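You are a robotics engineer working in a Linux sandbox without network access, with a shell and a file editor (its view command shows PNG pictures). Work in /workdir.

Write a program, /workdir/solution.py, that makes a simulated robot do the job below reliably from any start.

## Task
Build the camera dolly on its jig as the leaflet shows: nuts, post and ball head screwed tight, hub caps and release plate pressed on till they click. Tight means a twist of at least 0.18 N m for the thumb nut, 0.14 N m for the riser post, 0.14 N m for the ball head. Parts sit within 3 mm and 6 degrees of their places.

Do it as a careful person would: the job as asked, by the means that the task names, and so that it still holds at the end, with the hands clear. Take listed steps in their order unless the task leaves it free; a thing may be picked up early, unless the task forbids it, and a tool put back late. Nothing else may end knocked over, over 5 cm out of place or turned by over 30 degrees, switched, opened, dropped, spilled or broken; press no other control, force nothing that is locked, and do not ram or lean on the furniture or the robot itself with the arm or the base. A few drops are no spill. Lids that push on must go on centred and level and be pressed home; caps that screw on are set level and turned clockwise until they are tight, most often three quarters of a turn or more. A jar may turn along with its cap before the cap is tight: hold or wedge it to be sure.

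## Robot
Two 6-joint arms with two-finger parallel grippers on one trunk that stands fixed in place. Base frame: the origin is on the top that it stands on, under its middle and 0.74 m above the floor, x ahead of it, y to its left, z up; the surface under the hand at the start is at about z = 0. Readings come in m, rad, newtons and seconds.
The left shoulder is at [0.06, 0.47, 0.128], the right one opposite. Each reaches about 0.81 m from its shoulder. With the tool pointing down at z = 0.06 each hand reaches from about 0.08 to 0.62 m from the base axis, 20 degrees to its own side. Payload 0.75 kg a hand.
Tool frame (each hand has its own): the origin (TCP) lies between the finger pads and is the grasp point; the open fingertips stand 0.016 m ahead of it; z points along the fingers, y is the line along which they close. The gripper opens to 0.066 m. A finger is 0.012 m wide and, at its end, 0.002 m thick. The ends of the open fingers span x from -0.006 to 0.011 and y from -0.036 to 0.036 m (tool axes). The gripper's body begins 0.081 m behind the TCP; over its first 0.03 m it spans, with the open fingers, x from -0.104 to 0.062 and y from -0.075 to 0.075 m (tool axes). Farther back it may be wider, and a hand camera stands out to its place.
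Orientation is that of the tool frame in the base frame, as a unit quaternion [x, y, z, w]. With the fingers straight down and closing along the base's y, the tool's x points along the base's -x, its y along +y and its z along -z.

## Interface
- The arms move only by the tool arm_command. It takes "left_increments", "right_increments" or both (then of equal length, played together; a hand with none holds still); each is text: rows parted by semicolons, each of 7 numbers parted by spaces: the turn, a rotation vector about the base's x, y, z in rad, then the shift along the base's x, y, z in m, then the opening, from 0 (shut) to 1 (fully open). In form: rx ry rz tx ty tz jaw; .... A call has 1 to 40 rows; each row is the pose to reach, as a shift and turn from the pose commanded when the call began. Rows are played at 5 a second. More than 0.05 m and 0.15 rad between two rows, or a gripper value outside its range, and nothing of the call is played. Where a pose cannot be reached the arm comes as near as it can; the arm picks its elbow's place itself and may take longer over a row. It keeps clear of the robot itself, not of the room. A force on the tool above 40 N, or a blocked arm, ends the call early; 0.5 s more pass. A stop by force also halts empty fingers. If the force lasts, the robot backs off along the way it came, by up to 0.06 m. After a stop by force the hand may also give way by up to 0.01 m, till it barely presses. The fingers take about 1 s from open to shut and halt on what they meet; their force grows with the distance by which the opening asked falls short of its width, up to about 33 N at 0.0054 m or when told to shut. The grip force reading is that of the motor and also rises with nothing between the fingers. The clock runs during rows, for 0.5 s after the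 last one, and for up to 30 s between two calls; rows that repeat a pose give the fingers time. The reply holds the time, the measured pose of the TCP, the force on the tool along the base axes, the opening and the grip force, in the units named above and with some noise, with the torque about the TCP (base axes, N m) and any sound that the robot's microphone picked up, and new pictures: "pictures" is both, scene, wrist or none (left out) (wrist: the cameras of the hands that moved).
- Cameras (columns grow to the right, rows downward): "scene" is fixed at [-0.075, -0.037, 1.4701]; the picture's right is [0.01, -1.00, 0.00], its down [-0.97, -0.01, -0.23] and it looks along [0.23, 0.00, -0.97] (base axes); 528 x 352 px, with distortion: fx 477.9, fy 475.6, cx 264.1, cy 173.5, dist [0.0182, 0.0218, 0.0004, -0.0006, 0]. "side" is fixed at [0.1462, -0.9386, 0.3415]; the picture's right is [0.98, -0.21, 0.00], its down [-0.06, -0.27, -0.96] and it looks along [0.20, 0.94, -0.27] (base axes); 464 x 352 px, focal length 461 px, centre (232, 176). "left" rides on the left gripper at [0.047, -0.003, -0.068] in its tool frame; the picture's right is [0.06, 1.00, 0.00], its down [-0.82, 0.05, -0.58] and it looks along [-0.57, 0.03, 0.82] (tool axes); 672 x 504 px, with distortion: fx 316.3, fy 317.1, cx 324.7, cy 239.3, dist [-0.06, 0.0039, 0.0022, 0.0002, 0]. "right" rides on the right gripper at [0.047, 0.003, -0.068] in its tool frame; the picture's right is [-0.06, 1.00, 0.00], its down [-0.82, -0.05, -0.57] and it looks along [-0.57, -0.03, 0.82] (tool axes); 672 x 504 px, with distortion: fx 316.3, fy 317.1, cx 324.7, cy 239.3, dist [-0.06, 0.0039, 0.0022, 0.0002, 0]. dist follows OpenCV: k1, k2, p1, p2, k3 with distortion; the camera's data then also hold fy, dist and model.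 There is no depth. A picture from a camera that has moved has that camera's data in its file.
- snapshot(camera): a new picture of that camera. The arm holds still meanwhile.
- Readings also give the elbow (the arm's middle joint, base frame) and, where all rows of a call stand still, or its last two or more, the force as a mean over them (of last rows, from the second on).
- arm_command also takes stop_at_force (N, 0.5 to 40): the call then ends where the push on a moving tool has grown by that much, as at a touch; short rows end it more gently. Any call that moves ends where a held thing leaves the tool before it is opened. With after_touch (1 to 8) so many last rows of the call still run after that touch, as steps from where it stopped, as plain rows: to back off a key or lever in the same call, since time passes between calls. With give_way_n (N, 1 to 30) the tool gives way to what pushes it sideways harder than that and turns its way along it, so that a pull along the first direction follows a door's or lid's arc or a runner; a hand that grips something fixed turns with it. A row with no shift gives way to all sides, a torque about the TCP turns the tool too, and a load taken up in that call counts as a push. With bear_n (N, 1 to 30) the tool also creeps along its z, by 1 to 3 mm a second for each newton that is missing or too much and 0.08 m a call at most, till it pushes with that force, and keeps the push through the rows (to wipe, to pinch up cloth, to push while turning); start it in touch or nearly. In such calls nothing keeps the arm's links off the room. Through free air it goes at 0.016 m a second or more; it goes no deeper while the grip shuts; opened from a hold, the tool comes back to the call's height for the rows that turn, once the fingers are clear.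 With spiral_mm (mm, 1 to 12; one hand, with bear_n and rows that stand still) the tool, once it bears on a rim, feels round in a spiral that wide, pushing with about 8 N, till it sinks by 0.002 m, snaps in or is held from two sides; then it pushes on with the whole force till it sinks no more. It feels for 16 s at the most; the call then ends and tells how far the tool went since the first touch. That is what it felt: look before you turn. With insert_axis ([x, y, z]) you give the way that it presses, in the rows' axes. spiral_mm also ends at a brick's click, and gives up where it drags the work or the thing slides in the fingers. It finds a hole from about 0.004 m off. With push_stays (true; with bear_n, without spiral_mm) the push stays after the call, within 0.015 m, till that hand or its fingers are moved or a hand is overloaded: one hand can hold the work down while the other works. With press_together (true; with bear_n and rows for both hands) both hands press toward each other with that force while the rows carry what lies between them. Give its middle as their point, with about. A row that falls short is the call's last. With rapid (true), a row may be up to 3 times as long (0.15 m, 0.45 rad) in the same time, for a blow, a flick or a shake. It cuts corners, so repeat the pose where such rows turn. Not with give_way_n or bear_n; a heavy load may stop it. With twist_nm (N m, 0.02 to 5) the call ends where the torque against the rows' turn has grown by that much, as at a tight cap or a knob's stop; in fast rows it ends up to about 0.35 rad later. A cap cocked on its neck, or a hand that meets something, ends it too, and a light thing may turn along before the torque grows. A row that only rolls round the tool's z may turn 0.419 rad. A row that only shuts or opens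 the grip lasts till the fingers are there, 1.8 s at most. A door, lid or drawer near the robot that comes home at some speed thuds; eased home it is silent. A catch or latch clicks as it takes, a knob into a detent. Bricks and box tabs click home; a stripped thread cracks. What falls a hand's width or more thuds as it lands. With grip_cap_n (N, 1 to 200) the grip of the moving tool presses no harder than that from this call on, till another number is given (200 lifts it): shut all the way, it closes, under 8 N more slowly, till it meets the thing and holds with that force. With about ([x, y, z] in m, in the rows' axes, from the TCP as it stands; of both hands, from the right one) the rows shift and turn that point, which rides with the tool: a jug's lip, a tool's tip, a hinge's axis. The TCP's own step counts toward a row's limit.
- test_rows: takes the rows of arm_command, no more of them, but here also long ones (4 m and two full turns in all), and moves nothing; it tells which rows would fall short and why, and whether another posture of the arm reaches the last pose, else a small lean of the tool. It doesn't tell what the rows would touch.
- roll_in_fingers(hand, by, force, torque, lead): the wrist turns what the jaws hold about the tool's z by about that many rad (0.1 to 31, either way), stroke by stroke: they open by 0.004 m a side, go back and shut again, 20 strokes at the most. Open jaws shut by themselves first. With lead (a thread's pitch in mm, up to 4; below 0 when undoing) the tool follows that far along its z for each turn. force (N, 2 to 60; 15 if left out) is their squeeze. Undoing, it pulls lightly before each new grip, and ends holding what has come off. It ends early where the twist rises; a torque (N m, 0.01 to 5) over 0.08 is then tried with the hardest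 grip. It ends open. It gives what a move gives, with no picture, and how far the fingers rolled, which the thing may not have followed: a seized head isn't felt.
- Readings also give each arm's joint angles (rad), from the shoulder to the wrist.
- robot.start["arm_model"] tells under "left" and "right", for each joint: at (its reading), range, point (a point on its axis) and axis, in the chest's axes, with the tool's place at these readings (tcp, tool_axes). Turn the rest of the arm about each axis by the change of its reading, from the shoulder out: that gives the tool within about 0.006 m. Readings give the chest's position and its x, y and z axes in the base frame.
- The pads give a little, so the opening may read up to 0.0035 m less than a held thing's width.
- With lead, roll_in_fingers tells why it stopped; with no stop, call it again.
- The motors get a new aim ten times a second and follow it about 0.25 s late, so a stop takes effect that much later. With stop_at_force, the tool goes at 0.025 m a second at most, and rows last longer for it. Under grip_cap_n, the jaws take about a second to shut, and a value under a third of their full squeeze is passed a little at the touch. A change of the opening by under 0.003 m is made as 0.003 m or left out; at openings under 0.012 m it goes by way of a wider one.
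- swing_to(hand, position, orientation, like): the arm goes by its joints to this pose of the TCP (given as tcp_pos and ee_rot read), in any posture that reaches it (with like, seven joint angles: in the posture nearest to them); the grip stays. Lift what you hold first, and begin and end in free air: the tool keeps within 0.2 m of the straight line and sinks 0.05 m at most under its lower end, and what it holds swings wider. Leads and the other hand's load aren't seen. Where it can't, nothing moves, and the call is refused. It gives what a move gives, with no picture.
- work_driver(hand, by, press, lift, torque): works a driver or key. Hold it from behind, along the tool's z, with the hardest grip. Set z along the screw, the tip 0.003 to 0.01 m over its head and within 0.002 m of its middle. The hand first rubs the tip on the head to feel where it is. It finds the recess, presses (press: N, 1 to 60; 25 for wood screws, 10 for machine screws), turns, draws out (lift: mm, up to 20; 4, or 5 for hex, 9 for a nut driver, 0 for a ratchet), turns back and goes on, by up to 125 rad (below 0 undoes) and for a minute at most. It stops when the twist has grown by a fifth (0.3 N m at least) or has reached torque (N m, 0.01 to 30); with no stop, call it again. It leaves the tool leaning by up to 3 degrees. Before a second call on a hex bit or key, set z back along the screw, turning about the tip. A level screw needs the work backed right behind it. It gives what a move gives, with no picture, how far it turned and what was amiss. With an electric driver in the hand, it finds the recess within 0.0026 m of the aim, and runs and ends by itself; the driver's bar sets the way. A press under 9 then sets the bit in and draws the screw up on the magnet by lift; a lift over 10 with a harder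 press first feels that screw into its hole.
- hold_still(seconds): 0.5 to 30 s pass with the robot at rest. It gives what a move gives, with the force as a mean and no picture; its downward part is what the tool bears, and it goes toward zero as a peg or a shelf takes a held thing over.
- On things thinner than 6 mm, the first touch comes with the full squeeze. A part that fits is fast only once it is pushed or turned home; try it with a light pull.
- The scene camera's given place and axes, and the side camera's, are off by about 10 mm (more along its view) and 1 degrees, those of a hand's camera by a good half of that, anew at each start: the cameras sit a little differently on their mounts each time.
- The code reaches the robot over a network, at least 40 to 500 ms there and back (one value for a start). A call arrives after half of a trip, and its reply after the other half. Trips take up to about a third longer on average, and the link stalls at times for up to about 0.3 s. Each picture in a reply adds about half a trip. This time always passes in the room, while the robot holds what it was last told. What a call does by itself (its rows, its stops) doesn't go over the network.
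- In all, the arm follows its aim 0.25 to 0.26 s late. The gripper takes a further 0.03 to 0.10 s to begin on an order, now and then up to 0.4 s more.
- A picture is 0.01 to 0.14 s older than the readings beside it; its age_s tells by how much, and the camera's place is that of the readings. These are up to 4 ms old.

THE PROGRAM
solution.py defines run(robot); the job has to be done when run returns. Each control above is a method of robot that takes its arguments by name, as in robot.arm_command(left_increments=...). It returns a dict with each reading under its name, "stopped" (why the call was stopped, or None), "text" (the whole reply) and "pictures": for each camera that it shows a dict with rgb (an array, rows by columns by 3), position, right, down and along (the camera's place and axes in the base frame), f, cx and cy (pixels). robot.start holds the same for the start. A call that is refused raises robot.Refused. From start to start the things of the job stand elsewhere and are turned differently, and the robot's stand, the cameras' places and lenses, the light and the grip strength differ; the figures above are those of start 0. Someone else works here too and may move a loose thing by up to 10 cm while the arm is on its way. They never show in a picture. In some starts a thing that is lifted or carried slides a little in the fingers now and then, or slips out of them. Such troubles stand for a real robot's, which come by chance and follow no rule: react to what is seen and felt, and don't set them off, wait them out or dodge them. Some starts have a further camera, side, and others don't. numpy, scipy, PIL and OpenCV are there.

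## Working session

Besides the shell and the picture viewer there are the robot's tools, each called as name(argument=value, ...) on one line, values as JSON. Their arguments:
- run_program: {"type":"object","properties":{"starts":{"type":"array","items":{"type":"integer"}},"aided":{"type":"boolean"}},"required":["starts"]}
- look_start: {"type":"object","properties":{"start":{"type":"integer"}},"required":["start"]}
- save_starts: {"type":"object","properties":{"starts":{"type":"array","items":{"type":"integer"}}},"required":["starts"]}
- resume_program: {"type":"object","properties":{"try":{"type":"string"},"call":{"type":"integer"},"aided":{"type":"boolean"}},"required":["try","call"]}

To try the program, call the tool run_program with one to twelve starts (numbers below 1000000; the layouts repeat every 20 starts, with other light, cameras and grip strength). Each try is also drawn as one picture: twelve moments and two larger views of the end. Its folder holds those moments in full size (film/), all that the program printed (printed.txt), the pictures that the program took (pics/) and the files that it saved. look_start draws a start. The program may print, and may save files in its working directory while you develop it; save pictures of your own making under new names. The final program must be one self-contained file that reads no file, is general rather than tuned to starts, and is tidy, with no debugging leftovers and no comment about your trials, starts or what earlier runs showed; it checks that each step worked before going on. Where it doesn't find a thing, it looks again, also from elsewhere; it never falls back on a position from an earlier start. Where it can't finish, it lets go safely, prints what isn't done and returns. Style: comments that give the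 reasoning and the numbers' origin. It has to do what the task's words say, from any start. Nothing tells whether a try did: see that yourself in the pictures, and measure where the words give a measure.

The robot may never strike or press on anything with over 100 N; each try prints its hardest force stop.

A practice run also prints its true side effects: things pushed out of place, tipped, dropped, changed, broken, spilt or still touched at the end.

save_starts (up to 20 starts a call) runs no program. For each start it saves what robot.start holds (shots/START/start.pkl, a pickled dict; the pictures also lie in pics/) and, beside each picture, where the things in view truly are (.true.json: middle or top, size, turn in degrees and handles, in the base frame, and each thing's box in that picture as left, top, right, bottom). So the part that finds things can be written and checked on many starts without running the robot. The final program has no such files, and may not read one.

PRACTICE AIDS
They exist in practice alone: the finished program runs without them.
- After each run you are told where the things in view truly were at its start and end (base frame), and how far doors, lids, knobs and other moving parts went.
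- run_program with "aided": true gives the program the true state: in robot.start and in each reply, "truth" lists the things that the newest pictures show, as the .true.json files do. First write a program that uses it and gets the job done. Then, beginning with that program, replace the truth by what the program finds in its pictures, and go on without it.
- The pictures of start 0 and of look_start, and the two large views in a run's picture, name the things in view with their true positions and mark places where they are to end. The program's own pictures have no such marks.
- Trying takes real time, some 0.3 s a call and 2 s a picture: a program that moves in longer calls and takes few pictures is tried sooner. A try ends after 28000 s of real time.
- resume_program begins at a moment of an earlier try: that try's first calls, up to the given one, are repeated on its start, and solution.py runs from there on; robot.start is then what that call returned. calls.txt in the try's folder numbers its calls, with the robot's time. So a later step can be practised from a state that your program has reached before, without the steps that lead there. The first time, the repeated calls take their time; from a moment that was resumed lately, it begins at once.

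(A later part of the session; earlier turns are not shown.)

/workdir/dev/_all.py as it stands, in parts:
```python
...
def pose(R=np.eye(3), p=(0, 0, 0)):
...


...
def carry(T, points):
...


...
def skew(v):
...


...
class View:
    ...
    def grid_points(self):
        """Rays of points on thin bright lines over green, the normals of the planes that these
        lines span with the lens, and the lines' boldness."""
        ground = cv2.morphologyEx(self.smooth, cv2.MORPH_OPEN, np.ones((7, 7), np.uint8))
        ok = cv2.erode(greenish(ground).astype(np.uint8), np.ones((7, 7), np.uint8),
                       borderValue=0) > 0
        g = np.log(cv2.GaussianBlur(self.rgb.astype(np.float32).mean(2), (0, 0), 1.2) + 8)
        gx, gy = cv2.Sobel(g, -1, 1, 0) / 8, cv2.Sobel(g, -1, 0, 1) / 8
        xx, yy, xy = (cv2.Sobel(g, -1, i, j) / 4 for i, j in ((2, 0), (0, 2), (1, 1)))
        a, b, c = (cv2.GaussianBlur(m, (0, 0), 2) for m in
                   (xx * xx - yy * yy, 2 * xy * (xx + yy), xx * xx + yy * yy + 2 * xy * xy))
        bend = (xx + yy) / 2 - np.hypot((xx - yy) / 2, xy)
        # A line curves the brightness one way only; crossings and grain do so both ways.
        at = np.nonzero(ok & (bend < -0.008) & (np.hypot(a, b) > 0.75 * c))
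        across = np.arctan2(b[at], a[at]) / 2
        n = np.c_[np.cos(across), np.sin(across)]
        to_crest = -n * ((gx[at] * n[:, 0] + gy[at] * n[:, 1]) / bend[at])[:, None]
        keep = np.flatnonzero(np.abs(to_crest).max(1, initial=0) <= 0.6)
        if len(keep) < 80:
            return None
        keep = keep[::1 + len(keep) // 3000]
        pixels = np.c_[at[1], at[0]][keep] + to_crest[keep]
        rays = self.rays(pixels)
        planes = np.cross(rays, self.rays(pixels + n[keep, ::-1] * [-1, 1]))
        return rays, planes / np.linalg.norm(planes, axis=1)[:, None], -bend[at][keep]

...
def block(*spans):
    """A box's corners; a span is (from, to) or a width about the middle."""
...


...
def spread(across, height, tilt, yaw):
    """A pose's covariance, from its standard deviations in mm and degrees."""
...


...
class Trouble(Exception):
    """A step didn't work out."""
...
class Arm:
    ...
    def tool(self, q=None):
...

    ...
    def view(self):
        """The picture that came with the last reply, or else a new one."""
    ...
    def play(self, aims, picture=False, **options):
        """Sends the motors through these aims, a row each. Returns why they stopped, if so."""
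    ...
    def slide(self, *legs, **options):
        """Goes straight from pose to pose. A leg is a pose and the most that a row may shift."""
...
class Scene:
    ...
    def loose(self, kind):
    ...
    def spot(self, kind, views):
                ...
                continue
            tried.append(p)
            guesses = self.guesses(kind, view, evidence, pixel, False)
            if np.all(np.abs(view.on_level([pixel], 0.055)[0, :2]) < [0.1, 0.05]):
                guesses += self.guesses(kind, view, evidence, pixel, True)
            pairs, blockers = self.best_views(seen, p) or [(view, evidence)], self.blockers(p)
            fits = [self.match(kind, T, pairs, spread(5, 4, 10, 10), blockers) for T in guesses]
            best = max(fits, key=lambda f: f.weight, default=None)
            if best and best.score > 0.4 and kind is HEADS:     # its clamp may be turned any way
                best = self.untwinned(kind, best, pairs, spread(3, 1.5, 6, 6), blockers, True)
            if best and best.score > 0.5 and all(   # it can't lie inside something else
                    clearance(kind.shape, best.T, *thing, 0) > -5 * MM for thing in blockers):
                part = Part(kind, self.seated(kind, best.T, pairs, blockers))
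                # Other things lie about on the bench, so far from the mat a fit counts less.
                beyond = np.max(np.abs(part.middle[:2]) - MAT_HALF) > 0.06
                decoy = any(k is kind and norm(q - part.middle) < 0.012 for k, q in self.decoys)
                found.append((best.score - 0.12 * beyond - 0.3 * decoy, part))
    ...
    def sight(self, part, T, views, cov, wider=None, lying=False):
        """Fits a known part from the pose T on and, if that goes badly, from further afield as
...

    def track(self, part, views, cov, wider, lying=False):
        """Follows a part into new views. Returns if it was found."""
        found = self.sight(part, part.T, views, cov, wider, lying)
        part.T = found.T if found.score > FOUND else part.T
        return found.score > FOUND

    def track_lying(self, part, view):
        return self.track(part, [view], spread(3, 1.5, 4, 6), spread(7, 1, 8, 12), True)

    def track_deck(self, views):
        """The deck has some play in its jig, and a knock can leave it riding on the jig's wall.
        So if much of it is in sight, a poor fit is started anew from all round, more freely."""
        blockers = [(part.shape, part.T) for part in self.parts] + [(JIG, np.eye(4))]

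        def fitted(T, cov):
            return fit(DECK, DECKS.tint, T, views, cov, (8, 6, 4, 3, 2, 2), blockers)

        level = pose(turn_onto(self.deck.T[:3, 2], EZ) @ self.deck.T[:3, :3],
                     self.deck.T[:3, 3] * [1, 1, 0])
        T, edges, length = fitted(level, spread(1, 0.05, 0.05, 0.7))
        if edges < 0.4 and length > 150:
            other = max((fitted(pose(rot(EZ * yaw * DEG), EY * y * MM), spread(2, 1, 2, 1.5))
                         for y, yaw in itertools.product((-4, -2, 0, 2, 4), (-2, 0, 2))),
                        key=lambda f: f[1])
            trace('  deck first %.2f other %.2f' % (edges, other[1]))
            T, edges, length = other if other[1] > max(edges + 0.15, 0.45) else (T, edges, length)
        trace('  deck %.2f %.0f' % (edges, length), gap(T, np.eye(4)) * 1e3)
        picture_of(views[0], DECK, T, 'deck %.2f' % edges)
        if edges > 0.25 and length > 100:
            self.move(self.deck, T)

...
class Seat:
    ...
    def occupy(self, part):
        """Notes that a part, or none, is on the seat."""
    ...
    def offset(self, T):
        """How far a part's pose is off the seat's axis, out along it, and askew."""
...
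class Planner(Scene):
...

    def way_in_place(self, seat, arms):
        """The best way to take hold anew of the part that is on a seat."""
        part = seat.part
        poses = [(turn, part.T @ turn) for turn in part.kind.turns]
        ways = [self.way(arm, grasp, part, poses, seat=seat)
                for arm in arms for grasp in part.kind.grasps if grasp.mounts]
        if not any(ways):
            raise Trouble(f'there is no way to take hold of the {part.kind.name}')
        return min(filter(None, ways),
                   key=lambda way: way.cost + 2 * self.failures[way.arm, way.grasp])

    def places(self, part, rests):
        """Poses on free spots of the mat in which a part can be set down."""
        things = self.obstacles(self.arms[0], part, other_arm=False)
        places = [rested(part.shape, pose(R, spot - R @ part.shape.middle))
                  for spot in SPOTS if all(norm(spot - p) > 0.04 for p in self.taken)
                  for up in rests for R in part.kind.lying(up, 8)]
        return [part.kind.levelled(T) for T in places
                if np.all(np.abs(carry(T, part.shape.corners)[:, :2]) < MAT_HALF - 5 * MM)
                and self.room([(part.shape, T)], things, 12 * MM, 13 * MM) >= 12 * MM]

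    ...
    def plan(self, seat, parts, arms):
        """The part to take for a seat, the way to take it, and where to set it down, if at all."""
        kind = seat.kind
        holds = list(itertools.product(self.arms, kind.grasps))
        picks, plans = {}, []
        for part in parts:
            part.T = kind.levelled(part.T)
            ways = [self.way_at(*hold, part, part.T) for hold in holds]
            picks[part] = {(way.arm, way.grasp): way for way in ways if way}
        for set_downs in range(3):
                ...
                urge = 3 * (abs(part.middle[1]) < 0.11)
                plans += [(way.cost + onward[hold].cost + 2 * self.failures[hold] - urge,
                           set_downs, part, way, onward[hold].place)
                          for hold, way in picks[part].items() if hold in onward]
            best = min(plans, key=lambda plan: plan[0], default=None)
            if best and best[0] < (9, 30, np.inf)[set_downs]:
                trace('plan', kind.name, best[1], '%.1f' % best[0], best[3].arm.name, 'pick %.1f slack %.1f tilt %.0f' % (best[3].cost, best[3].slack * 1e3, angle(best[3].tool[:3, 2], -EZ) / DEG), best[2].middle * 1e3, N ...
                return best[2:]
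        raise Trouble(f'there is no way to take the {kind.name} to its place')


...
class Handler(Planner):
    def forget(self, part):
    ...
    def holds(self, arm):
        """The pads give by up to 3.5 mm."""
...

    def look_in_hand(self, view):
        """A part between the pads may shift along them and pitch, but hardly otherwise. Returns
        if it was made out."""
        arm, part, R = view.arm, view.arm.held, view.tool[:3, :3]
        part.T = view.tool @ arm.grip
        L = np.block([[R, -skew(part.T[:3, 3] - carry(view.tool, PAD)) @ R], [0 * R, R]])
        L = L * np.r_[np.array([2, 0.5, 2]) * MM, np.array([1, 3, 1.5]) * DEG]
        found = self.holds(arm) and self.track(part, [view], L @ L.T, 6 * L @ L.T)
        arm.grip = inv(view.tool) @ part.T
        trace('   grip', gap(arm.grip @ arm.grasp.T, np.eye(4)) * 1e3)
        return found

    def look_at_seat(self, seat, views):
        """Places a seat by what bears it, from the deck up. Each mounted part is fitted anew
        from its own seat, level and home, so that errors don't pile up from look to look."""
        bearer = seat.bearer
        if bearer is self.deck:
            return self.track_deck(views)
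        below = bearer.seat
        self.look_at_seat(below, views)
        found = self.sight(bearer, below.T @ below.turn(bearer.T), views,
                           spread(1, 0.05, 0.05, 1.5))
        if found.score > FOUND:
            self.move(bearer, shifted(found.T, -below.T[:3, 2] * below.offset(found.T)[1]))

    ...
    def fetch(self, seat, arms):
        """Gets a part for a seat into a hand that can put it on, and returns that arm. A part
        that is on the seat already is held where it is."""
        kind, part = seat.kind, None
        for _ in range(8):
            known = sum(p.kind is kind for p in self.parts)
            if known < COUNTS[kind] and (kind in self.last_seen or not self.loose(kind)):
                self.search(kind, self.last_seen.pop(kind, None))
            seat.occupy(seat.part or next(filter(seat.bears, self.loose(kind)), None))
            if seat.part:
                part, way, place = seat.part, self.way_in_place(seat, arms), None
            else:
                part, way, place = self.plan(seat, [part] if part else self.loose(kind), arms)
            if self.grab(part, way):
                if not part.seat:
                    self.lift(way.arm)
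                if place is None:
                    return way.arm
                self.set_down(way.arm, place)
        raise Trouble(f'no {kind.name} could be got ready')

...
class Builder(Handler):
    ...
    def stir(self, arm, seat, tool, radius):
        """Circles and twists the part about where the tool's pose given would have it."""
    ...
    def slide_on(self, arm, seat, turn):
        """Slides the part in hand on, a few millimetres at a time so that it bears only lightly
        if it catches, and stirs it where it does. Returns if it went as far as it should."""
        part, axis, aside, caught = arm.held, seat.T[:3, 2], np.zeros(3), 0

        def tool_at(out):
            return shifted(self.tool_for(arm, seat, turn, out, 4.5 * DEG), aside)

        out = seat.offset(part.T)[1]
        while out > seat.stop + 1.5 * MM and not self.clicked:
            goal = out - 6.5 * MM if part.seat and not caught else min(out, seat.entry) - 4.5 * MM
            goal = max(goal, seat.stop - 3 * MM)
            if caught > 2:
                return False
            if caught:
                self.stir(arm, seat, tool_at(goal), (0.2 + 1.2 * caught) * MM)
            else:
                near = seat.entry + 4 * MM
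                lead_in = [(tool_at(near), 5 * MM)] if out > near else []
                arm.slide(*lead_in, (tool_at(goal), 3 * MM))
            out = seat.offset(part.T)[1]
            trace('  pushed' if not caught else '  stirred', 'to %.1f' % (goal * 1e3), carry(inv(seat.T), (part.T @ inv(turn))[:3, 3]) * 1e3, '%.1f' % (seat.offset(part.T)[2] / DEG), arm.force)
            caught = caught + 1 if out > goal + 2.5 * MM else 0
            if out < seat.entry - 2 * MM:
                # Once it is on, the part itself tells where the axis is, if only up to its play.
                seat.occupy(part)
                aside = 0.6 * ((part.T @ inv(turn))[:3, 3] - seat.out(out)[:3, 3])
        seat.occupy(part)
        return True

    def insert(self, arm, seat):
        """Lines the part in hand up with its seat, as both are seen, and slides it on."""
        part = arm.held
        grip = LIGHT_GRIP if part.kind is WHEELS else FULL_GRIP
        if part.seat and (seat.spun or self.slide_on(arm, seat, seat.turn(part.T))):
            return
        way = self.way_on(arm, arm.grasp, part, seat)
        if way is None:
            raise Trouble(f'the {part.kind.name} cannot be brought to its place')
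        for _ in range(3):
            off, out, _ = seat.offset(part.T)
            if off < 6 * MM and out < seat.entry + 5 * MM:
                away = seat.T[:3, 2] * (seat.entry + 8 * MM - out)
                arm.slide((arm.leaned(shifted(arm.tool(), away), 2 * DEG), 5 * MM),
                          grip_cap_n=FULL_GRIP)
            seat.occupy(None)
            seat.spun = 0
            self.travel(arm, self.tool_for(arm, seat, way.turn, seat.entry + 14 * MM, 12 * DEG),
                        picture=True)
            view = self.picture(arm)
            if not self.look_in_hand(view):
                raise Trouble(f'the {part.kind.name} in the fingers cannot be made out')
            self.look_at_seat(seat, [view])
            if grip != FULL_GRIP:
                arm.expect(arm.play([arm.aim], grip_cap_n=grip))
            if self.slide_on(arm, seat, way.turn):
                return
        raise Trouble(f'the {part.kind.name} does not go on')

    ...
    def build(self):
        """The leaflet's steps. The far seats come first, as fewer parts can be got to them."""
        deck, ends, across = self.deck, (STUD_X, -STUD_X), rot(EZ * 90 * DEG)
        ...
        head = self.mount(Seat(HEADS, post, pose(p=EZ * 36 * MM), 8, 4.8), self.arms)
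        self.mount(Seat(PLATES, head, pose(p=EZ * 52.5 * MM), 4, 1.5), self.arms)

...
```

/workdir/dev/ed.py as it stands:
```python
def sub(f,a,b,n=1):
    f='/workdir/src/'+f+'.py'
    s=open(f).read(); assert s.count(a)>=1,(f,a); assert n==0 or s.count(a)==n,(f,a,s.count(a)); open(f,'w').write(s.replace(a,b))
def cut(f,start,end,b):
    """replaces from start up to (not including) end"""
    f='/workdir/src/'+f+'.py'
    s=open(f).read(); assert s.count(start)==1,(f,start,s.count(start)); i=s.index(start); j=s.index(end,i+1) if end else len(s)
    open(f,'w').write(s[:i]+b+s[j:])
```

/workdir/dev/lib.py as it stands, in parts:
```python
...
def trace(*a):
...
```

```bash
cd /workdir/dev; python3 - <<'E'
from ed import *
cut('g_scene','    def track(self','    def track_deck','''    def track_lying(self, part, view):
        """Follows a part that lies about into a new view. Returns if it was found."""
        found = self.sight(part, part.T, [view], spread(3, 1, 1, 6), spread(7, 1, 0, 12), True)
        part.T = found.T if found.score > FOUND else part.T
        return found.score > FOUND

''')
sub('g_scene',"if best and best.score > 0.4 and kind is HEADS:     # its clamp may be turned any way","if best and best.score > 0.4:")
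cut('i_build','    def look_in_hand','    def look_at_seat','''    def look_in_hand(self, view):
        """A part between the pads may shift along them and pitch, but hardly otherwise. One view
        tells depth poorly, so it is taken to have stayed put unless it fits clearly better
        elsewhere. Returns if it was made out."""
        arm, part, R = view.arm, view.arm.held, view.tool[:3, :3]
        part.T = view.tool @ arm.grip
        L = np.block([[R, -skew(part.T[:3, 3] - carry(view.tool, PAD)) @ R], [0 * R, R]])
        stayed, slid = (L * np.r_[np.multiply(shift, MM), np.multiply(turn, DEG)] for shift, turn in
                        (([0.4, 0.4, 0.4], [0.7, 1.5, 1]), ([2, 0.5, 2], [1, 3, 1.5])))
        best = self.sight(part, part.T, [view], stayed @ stayed.T)
        other = self.sight(part, part.T, [view], slid @ slid.T, 6 * slid @ slid.T)
        best = other if other.score > max(best.score + 0.08, 0.5) else best
        part.T = best.T if best.score > FOUND else part.T
        arm.grip = inv(view.tool) @ part.T
        trace('   grip', gap(arm.grip @ arm.grasp.T, np.eye(4)) * 1e3)
        return self.holds(arm) and best.score > FOUND

''')
sub('i_build','''            if seat.part:
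                part, way, place = seat.part, self.way_in_place(seat, arms), None
            else:
                part, way, place = self.plan(seat, [part] if part else self.loose(kind), arms)
''','''            parts = [seat.part] if seat.part else [part] if part else self.loose(kind)
            plan = self.plan_in_place(seat, arms) if seat.part else self.plan(seat, parts, arms)
            if plan is None:    # a fresh look may show them otherwise
                for part in parts:
                    self.forget(part)
                raise Trouble(f'there is no way to take the {kind.name} to its place')
            part, way, place = plan
''')
sub('h_plan','''    def way_in_place(self, seat, arms):
        """The best way to take hold anew of the part that is on a seat."""''','''    def plan_in_place(self, seat, arms):
        """Like plan, for taking hold anew of the part that is on a seat."""''')
cut('h_plan',"        if not any(ways):\n","    def places(",'''        way = min(filter(None, ways), default=None,
                  key=lambda way: way.cost + 2 * self.failures[way.arm, way.grasp])
        return way and (part, way, None)

''')
sub('h_plan','''        """The part to take for a seat, the way to take it, and where to set it down, if at all."""''','''        """The part to take for a seat, the way to take it, and where to set it down, if at all;
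        or None."""''')
sub('h_plan',"        raise Trouble(f'there is no way to take the {kind.name} to its place')","        return None")
cut('i_build',"        out = seat.offset(part.T)[1]\n        while out","    def insert(",'''        goal = out = seat.offset(part.T)[1]
        while (out > seat.stop + 1.5 * MM or goal > seat.stop - 1.5 * MM) and not self.clicked:
            goal = out - 6.5 * MM if part.seat and not caught else min(out, seat.entry) - 4.5 * MM
            goal = max(goal, seat.stop - 3 * MM)
            if caught > 2:
                return False
            if caught:
                self.stir(arm, seat, tool_at(goal), (0.2 + 1.2 * caught) * MM)
            else:
                near = seat.entry + 4 * MM
                lead_in = [(tool_at(near), 5 * MM)] if out > near else []
                arm.slide(*lead_in, (tool_at(goal), 3 * MM))
            off, out, _ = seat.offset(part.T)
            trace('  pushed' if not caught else '  stirred', 'to %.1f' % (goal * 1e3), carry(inv(seat.T), (part.T @ inv(turn))[:3, 3]) * 1e3, '%.1f' % (seat.offset(part.T)[2] / DEG), arm.force)
            if off > 5.5 * MM:      # it has glanced off
                return False
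            caught = caught + 1 if out > goal + 2.5 * MM else 0
            if out < seat.entry - 2 * MM:
                # Once it is on, the part itself tells where the axis is, if only up to its play.
                seat.occupy(part)
                aside = 0.6 * ((part.T @ inv(turn))[:3, 3] - seat.out(out)[:3, 3])
        seat.occupy(part)
        return True

''')
sub('i_build',"if off < 6 * MM and out < seat.entry + 5 * MM:","if off < 20 * MM and out < seat.entry + 5 * MM:")
sub('i_build',"pose(p=EZ * 52.5 * MM), 4, 1.5)","pose(p=EZ * 52.5 * MM), 4, 3.5)")
E
grep -n "\.track(\|way_in_place" ../src/*.py; python3 sc.py 019_start{18,2,14,7,10,17,15,1,11,22,3} | cut -c1-200; cat p1.py | head -30
```

```text
019_start18 
 [37 thumb nut: 3.9(.02) 5.9(.04) 5.9(.05) 5.9(.01) 5.9(.03) 5.9(.04) 3.8(.02) 1.3(-0.06S) T 0:20 6:22 13:36 20:36
019_start2 
 [48 thumb nut: 5.5(.03) 5.9(.05) 5.9(.01) 5.9(.05) 5.9(.07) 5.9(.03) 2.2(.10) 0.6(.03S) T 0:23 6:28 13:30 20:33
019_start14 
 [38 thumb nut: 5.4(.04) 5.9(.01) 5.9(.07) 5.9(-0.00) 5.9(.00) 5.9(.05) 2.3(.05) 0.5(-0.02S) T 0:25 7:29 14:31 21:27 27:40
019_start7 
 [42 thumb nut: 5.4(.02) 5.9(.03) 5.9(.04) 5.9(.07) 5.9(-0.00) 5.9(.03) 2.3(-0.00) 0.5(.01S) T 0:23 6:25 14:23 21:10 28:24 34:25 41:32 48:37
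019_start10 
 [38 thumb nut: 5.5(.07) 5.9(.07) 5.9(.07) 5.9(.04) 5.9(.02) 5.9(.02) 2.2(.03) 0.6(-0.02S) T 0:17 7:13 14:22 20:25 27:26 34:32 41:39
019_start17 
 [47 riser post: 5.4(.03) 5.9(.05) 5.9(.05) 1.4(-0.00S) T 0:17 1:16 3:16 4:19 7:18 8:20 10:20 12:21 14:21 15:27 17:25
 [100 ball head: 5.4(.00) 4.7(.07) 4.7(.05) 2.4(.02) 1.4(-0.04S) T 0:13 1:16 3:13 4:15 6:17 8:18 10:20 12:17 14:23 15:25 17:22 19:24
019_start15 
 [33 riser post: 5.3(.00) 5.9(-0.00) 5.9(.01) 1.4(-0.05S) T 0:14 2:13 3:16 5:16 7:18 8:16 10:21 12:19 14:17 16:13 18:16 20:16 0.0(.01S) T 0:24 2:22 3:25 5:21 7:25 8:26
 [110 ball head: 5.3(.07) 4.7(.06) 4.7(.04) 2.4(.05) 1.3(-0.05S) T 0:15 2:19 3:15 5:20 7:21 9:19 11:15 12:21 14:22 15:26 17:25 19:23
019_start1 
 [34 riser post: 5.3(.01) 5.9(.07) 5.9(.02) 1.4(-0.01S) T 0:15 1:13 4:17 5:14 6:18 8:18 9:20 12:18 13:21 15:21 17:29
 [90 ball head: 5.3(.02) 4.7(.03) 4.7(.04) 2.4(.00) 1.4(-0.02S) T 0:14 2:16 4:16 5:18 7:17 9:20 10:20 12:19 14:20 15:22 17:20 19:25 !plate to its place
019_start11 
 [42 riser post: 5.5(.02) 5.9(.01) 5.7(.01) 1.4(-0.03S) T 0:17 2:16 3:15 6:17 7:22 9:23 11:22 12:26 14:24
 [97 ball head: 5.5(.05) 4.7(.04) 4.7(-0.01) 2.2(.03) 1.3(.00S) T 0:17 2:13 4:16 5:16 7:19 9:20 10:20 12:22 14:20 16:23 17:24 19:24
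019_start22 
 [35 riser post: 5.3(.06) 5.9(.01) 5.9(-0.00) 1.4(-0.02S) T 0:14 1:15 4:19 5:18 7:21 8:23 11:18 13:17 14:21 15:24 18:24 19:27
 [90 ball head: 5.4(.03) 4.7(.02) 4.7(.02) 2.3(.05) 1.4(-0.04S) T 0:20 1:18 3:17 5:22 7:19 8:22 10:23 12:26
019_start3 
 [33 riser post: 5.4(.04) 5.9(.02) 5.8(.05) 1.4(-0.04S) T 0:16 1:17 3:17 5:15 7:12 8:18 10:20 12:22 14:22 15:24 17:25
 [86 ball head: 5.4(.02) 4.7(.02) 4.7(.02) 2.3(.05) 1.4(-0.07S) T 0:16 1:15 4:15 5:15 6:15 8:18 11:18 12:22 13:21 15:24 17:22 19:27
from lib import *
import sys,json,os
def survey(run,count=14):
    log=load(run+'/log.pkl'); s=Scene(Fake(log[0][3])); views=[]
    for n,name,kw,o,dt,tm in log:
        if o is None or len(views)>=count: continue
        for a in s.arms: a.take(o)
        for a in s.arms:
            if a.fresh is not None: views.append(s.picture(a))
    for v in views[2:]:
        if not v.on_grid: v.arm.locate(v,True)
    return s,views
def truth(n):
    T={}
    for f in glob.glob(f'/workdir/shots/{n%20}/pics/*.true.json'):
        J=json.load(open(f)); J=J['things'] if isinstance(J,dict) else J
        for t in J: T[(t['name'],tuple(t['centre']))]=t
    org=[np.array(k[1])*[1,1,0] for k in T if 'deck' in k[0]][0]
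    return [dict(t,centre=np.array(t['centre'])-org) for t in T.values()]
if __name__=='__main__':
  ims=[]
  for run in sys.argv[1:]:
    n=int(run.split('start')[1]); s,views=survey('../runs/'+run); t0=time.process_time(); s.find_leaflet(views); tr=truth(n); s.track_deck(views[2:]); s.spot_in_cradles(views[2:]); print(len(s.parts),gap(s.deck.T,np.eye(4))*1e3,end=' ')
    print('start',n,'leaflet',s.leaflet[:2,3]*1e3,'%.0f'%(rotvec(s.leaflet[:3,:3])[2]/DEG),'offgrid',[i for i,v in enumerate(views) if not v.on_grid])
    for kind in (NUTS,PLATES,AXLES,HEADS,POSTS):
        found=s.spot(kind,views[2:]); line=[]
        for sc,p in sorted(found,key=lambda f:-f[0]):
            t=min([t for t in tr if kind.name in t['name']],key=lambda t:norm(t['centre']-p.middle)); e=(p.middle-t['centre'])*1e3
            if p in s.parts:
                tilt=angle(p.T[:3,2],EZ)/DEG
```

```bash
cd /workdir; ls; wc -l src/*; cat solution.py; cat dev/lib.py
```

```text
dev
pics
runs
shots
solution.py
src
src_015
src_016
src_019
start0
v
    86 src/a_head.py
   186 src/b_view.py
   155 src/c_shape.py
   137 src/d_fit.py
   354 src/e_arm.py
   119 src/f_kind.py
   398 src/g_scene.py
   213 src/h_plan.py
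   557 src/i_build.py
  2205 total
import sys,os
sys.path.insert(0,'/workdir/dev')
from lib import *
def run(robot):
    n=int(os.getcwd().split('start')[-1])
    main(robot,cap=620,only={0,2,4,5,8,9} if n in (18,2,0,14,7,10) else {12,13,14})
import glob,os
exec(compile(''.join(open(f).read() for f in sorted(glob.glob(os.environ.get('SRC','/workdir/src')+'/[a-y]_*.py'))),'/workdir/dev/_all.py','exec'))
open('/workdir/dev/_all.py','w').write(''.join(open(f).read() for f in sorted(glob.glob(os.environ.get('SRC','/workdir/src')+'/[a-y]_*.py'))))
import pickle, time
from rec import Rec, load
from cam import save, sheet
np.set_printoptions(precision=2,suppress=True,linewidth=200,floatmode='fixed')
class Fake:
    def __init__(s,start): s.start=start
def replay(path, final=True):
    """views of a log, located with the calibration"""
    log=load(path); st=log[0][3]
    arms={h:Arm(Fake(st),h) for h in ('left','right')}; views=[]
    for n,name,kw,o,dt,tm in log:
        if name=='note':
            if views: views[-1].notes.update(kw)
            continue
        if o is None or 'left_tcp_pos' not in o: continue
        for h,a in arms.items():
            a.take(o)
        for h,a in arms.items():
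            if h in (o.get('pictures') or {}):
                v=a.locate(o['pictures'][h],True); v.n=n; v.notes={}; v.q=a.q; v.truth=o.get('truth'); v.qs={k:b.q for k,b in arms.items()}; v.widths={k:b.width for k,b in arms.items()}; views.append(v)
    if final:
        for v in views:
            exp=v.arm.camera_model(v.q)[0]; v.miss=gap(v.T,exp)
            v.T=exp; L=v.grid_points()
            if L is not None and v.on_grid: v.fit_grid(*L[:2],np.diag(MODEL_ERROR**2))
            v.tool=v.T@inv(v.arm.camera)
    return arms,views
def overlay(v,items,p=None,half=0.05,px=500,gamma=0.6,label=''):
    if p is None: im=v.rgb.copy(); k=1; M=np.eye(3)[:2]
    else:
        p=np.array(p,float); c=v.project(p); d=norm(p-v.T[:3,3]); r=half/d*v.f; k=px/2/r
        M=np.array([[k,0,px/2-c[0]*k],[0,k,px/2-c[1]*k]])
        im=cv2.warpAffine(v.rgb,M,(px,px),flags=cv2.INTER_CUBIC)
    im=(255*(im/255.)**gamma).astype(np.uint8)
    for sh,T in items:
        P=carry(T,sh.points[sh.contour(carry(inv(T),v.T[:3,3]))[0]]); P=P[in_sight(v,P)]
        for u in v.project(P)*k+M[:,2]:
            if np.abs(u).max()<5000: cv2.circle(im,(int(u[0]*16),int(u[1]*16)),12,(0,255,255),-1,cv2.LINE_AA,4)
    cv2.putText(im,str(label),(5,22),0,0.6,(255,255,0),2); return im
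def keep(name,im): cv2.imwrite(name+'.png',np.ascontiguousarray(im[...,::-1]))

_tf=[None,None]
def trace(*a):
    if _tf[0] is None: return
    r=_tf[1]; print('[%d %.0f]'%(r.n-1,r.t),*a,file=_tf[0]); _tf[0].flush()
def begin(robot):
    r=Rec(robot); _tf[:]=open('trace.txt','w'),r; return r

def picture_of(view,shape,T,label):
    if _tf[0] is None: return
    _tf.append(0); p=carry(T,shape.middle); im=overlay(view,[(shape,T)],p,max(0.028,shape.radius*1.15),300,label='%d %s'%(_tf[1].n-1,label))
    cv2.imwrite('o%03d.jpg'%(len(_tf)-2),np.ascontiguousarray(im[...,::-1]))

def note(arm):
    if _tf[0] is None: return
    _tf[1].note(arm=arm.name,aim=arm.aim.copy(),q=arm.q.copy())
    ex=[l for l in arm.reply['text'].split('\n') if l.startswith('heard')]
    if ex: trace('   ',ex)
def checkpoint(s,name):
    """saves the program's state so that a resumed try can go on from here"""
    r=s.arms[0].robot
    for a in s.arms: a.robot=None
    with open(name+'.ck','wb') as f: _Pk(f).dump((r.n,s))
    for a in s.arms: a.robot=r
    trace('== checkpoint',name,'call',r.n-1)
def _consts():
    c={}
    for k in [*COUNTS,DECKS]:
        c[k.name]=k; c[k.name+'/shape']=k.shape
        for i,g in enumerate(k.grasps): c['%s/%d'%(k.name,i)]=g
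    return c
class _Pk(pickle.Pickler):
    ids=None
    def persistent_id(s,o):
        if s.ids is None: s.ids={id(v):k for k,v in _consts().items()}
        return s.ids.get(id(o))
class _Un(pickle.Unpickler):
    def persistent_load(s,k): return _consts().get(k)
def restore(path,robot=None):
    n,s=_Un(open(path,'rb')).load()
    if robot is not None:
        robot.n=n
        for a in s.arms: a.robot=robot
    return s
class Dev(Builder):
    upto=99; only=None; count=0
    def mount(s,seat,arms):
        s.count+=1
        if s.only is not None and s.count-1 not in s.only:
            p=Part(seat.kind,seat.T); p.seat=seat; return p
        for p in s.parts:
            if p.mounted and p.kind is seat.kind and seat.offset(p.T)[0]<0.006 and abs(seat.offset(p.T)[1])<0.006: return p
        k=sum(p.mounted for p in s.parts)
        if k>=s.upto: raise StopIteration
        checkpoint(s,'c%02d'%k)
        return Builder.mount(s,seat,arms)
def main(robot,ck=None,upto=99,only=None,cap=1e9):
    import traceback
    robot=begin(robot); robot.cap=cap
    try:
        if ck: s=restore(ck,robot)
        else: s=Dev(robot); s.survey()
        s.upto=upto; s.only=only; s.count=0; s.build()
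        s.withdraw()
    except StopIteration: pass
    except Exception as e:
        trace(traceback.format_exc()); print('END',repr(e)[:200])
    print('mounted',sum(p.mounted for p in s.parts),'t %.0f calls %d cpu %.0f'%(robot.t,robot.n,time.process_time()))
def views_of(run):
    """all views of a run, located as the program did (with the scene object)"""
    log=load(glob.glob('/workdir/runs/'+run+'*/log.pkl')[0]); s=Dev(Fake(log[0][3])); V={}
    for n,name,kw,o,dt,tm in log:
        if o is None: continue
        for a in s.arms: a.take(o)
        for a in s.arms:
            if a.fresh is not None: v=s.picture(a); v.n=n; V[n if n else a.name]=v
    return s,V
```

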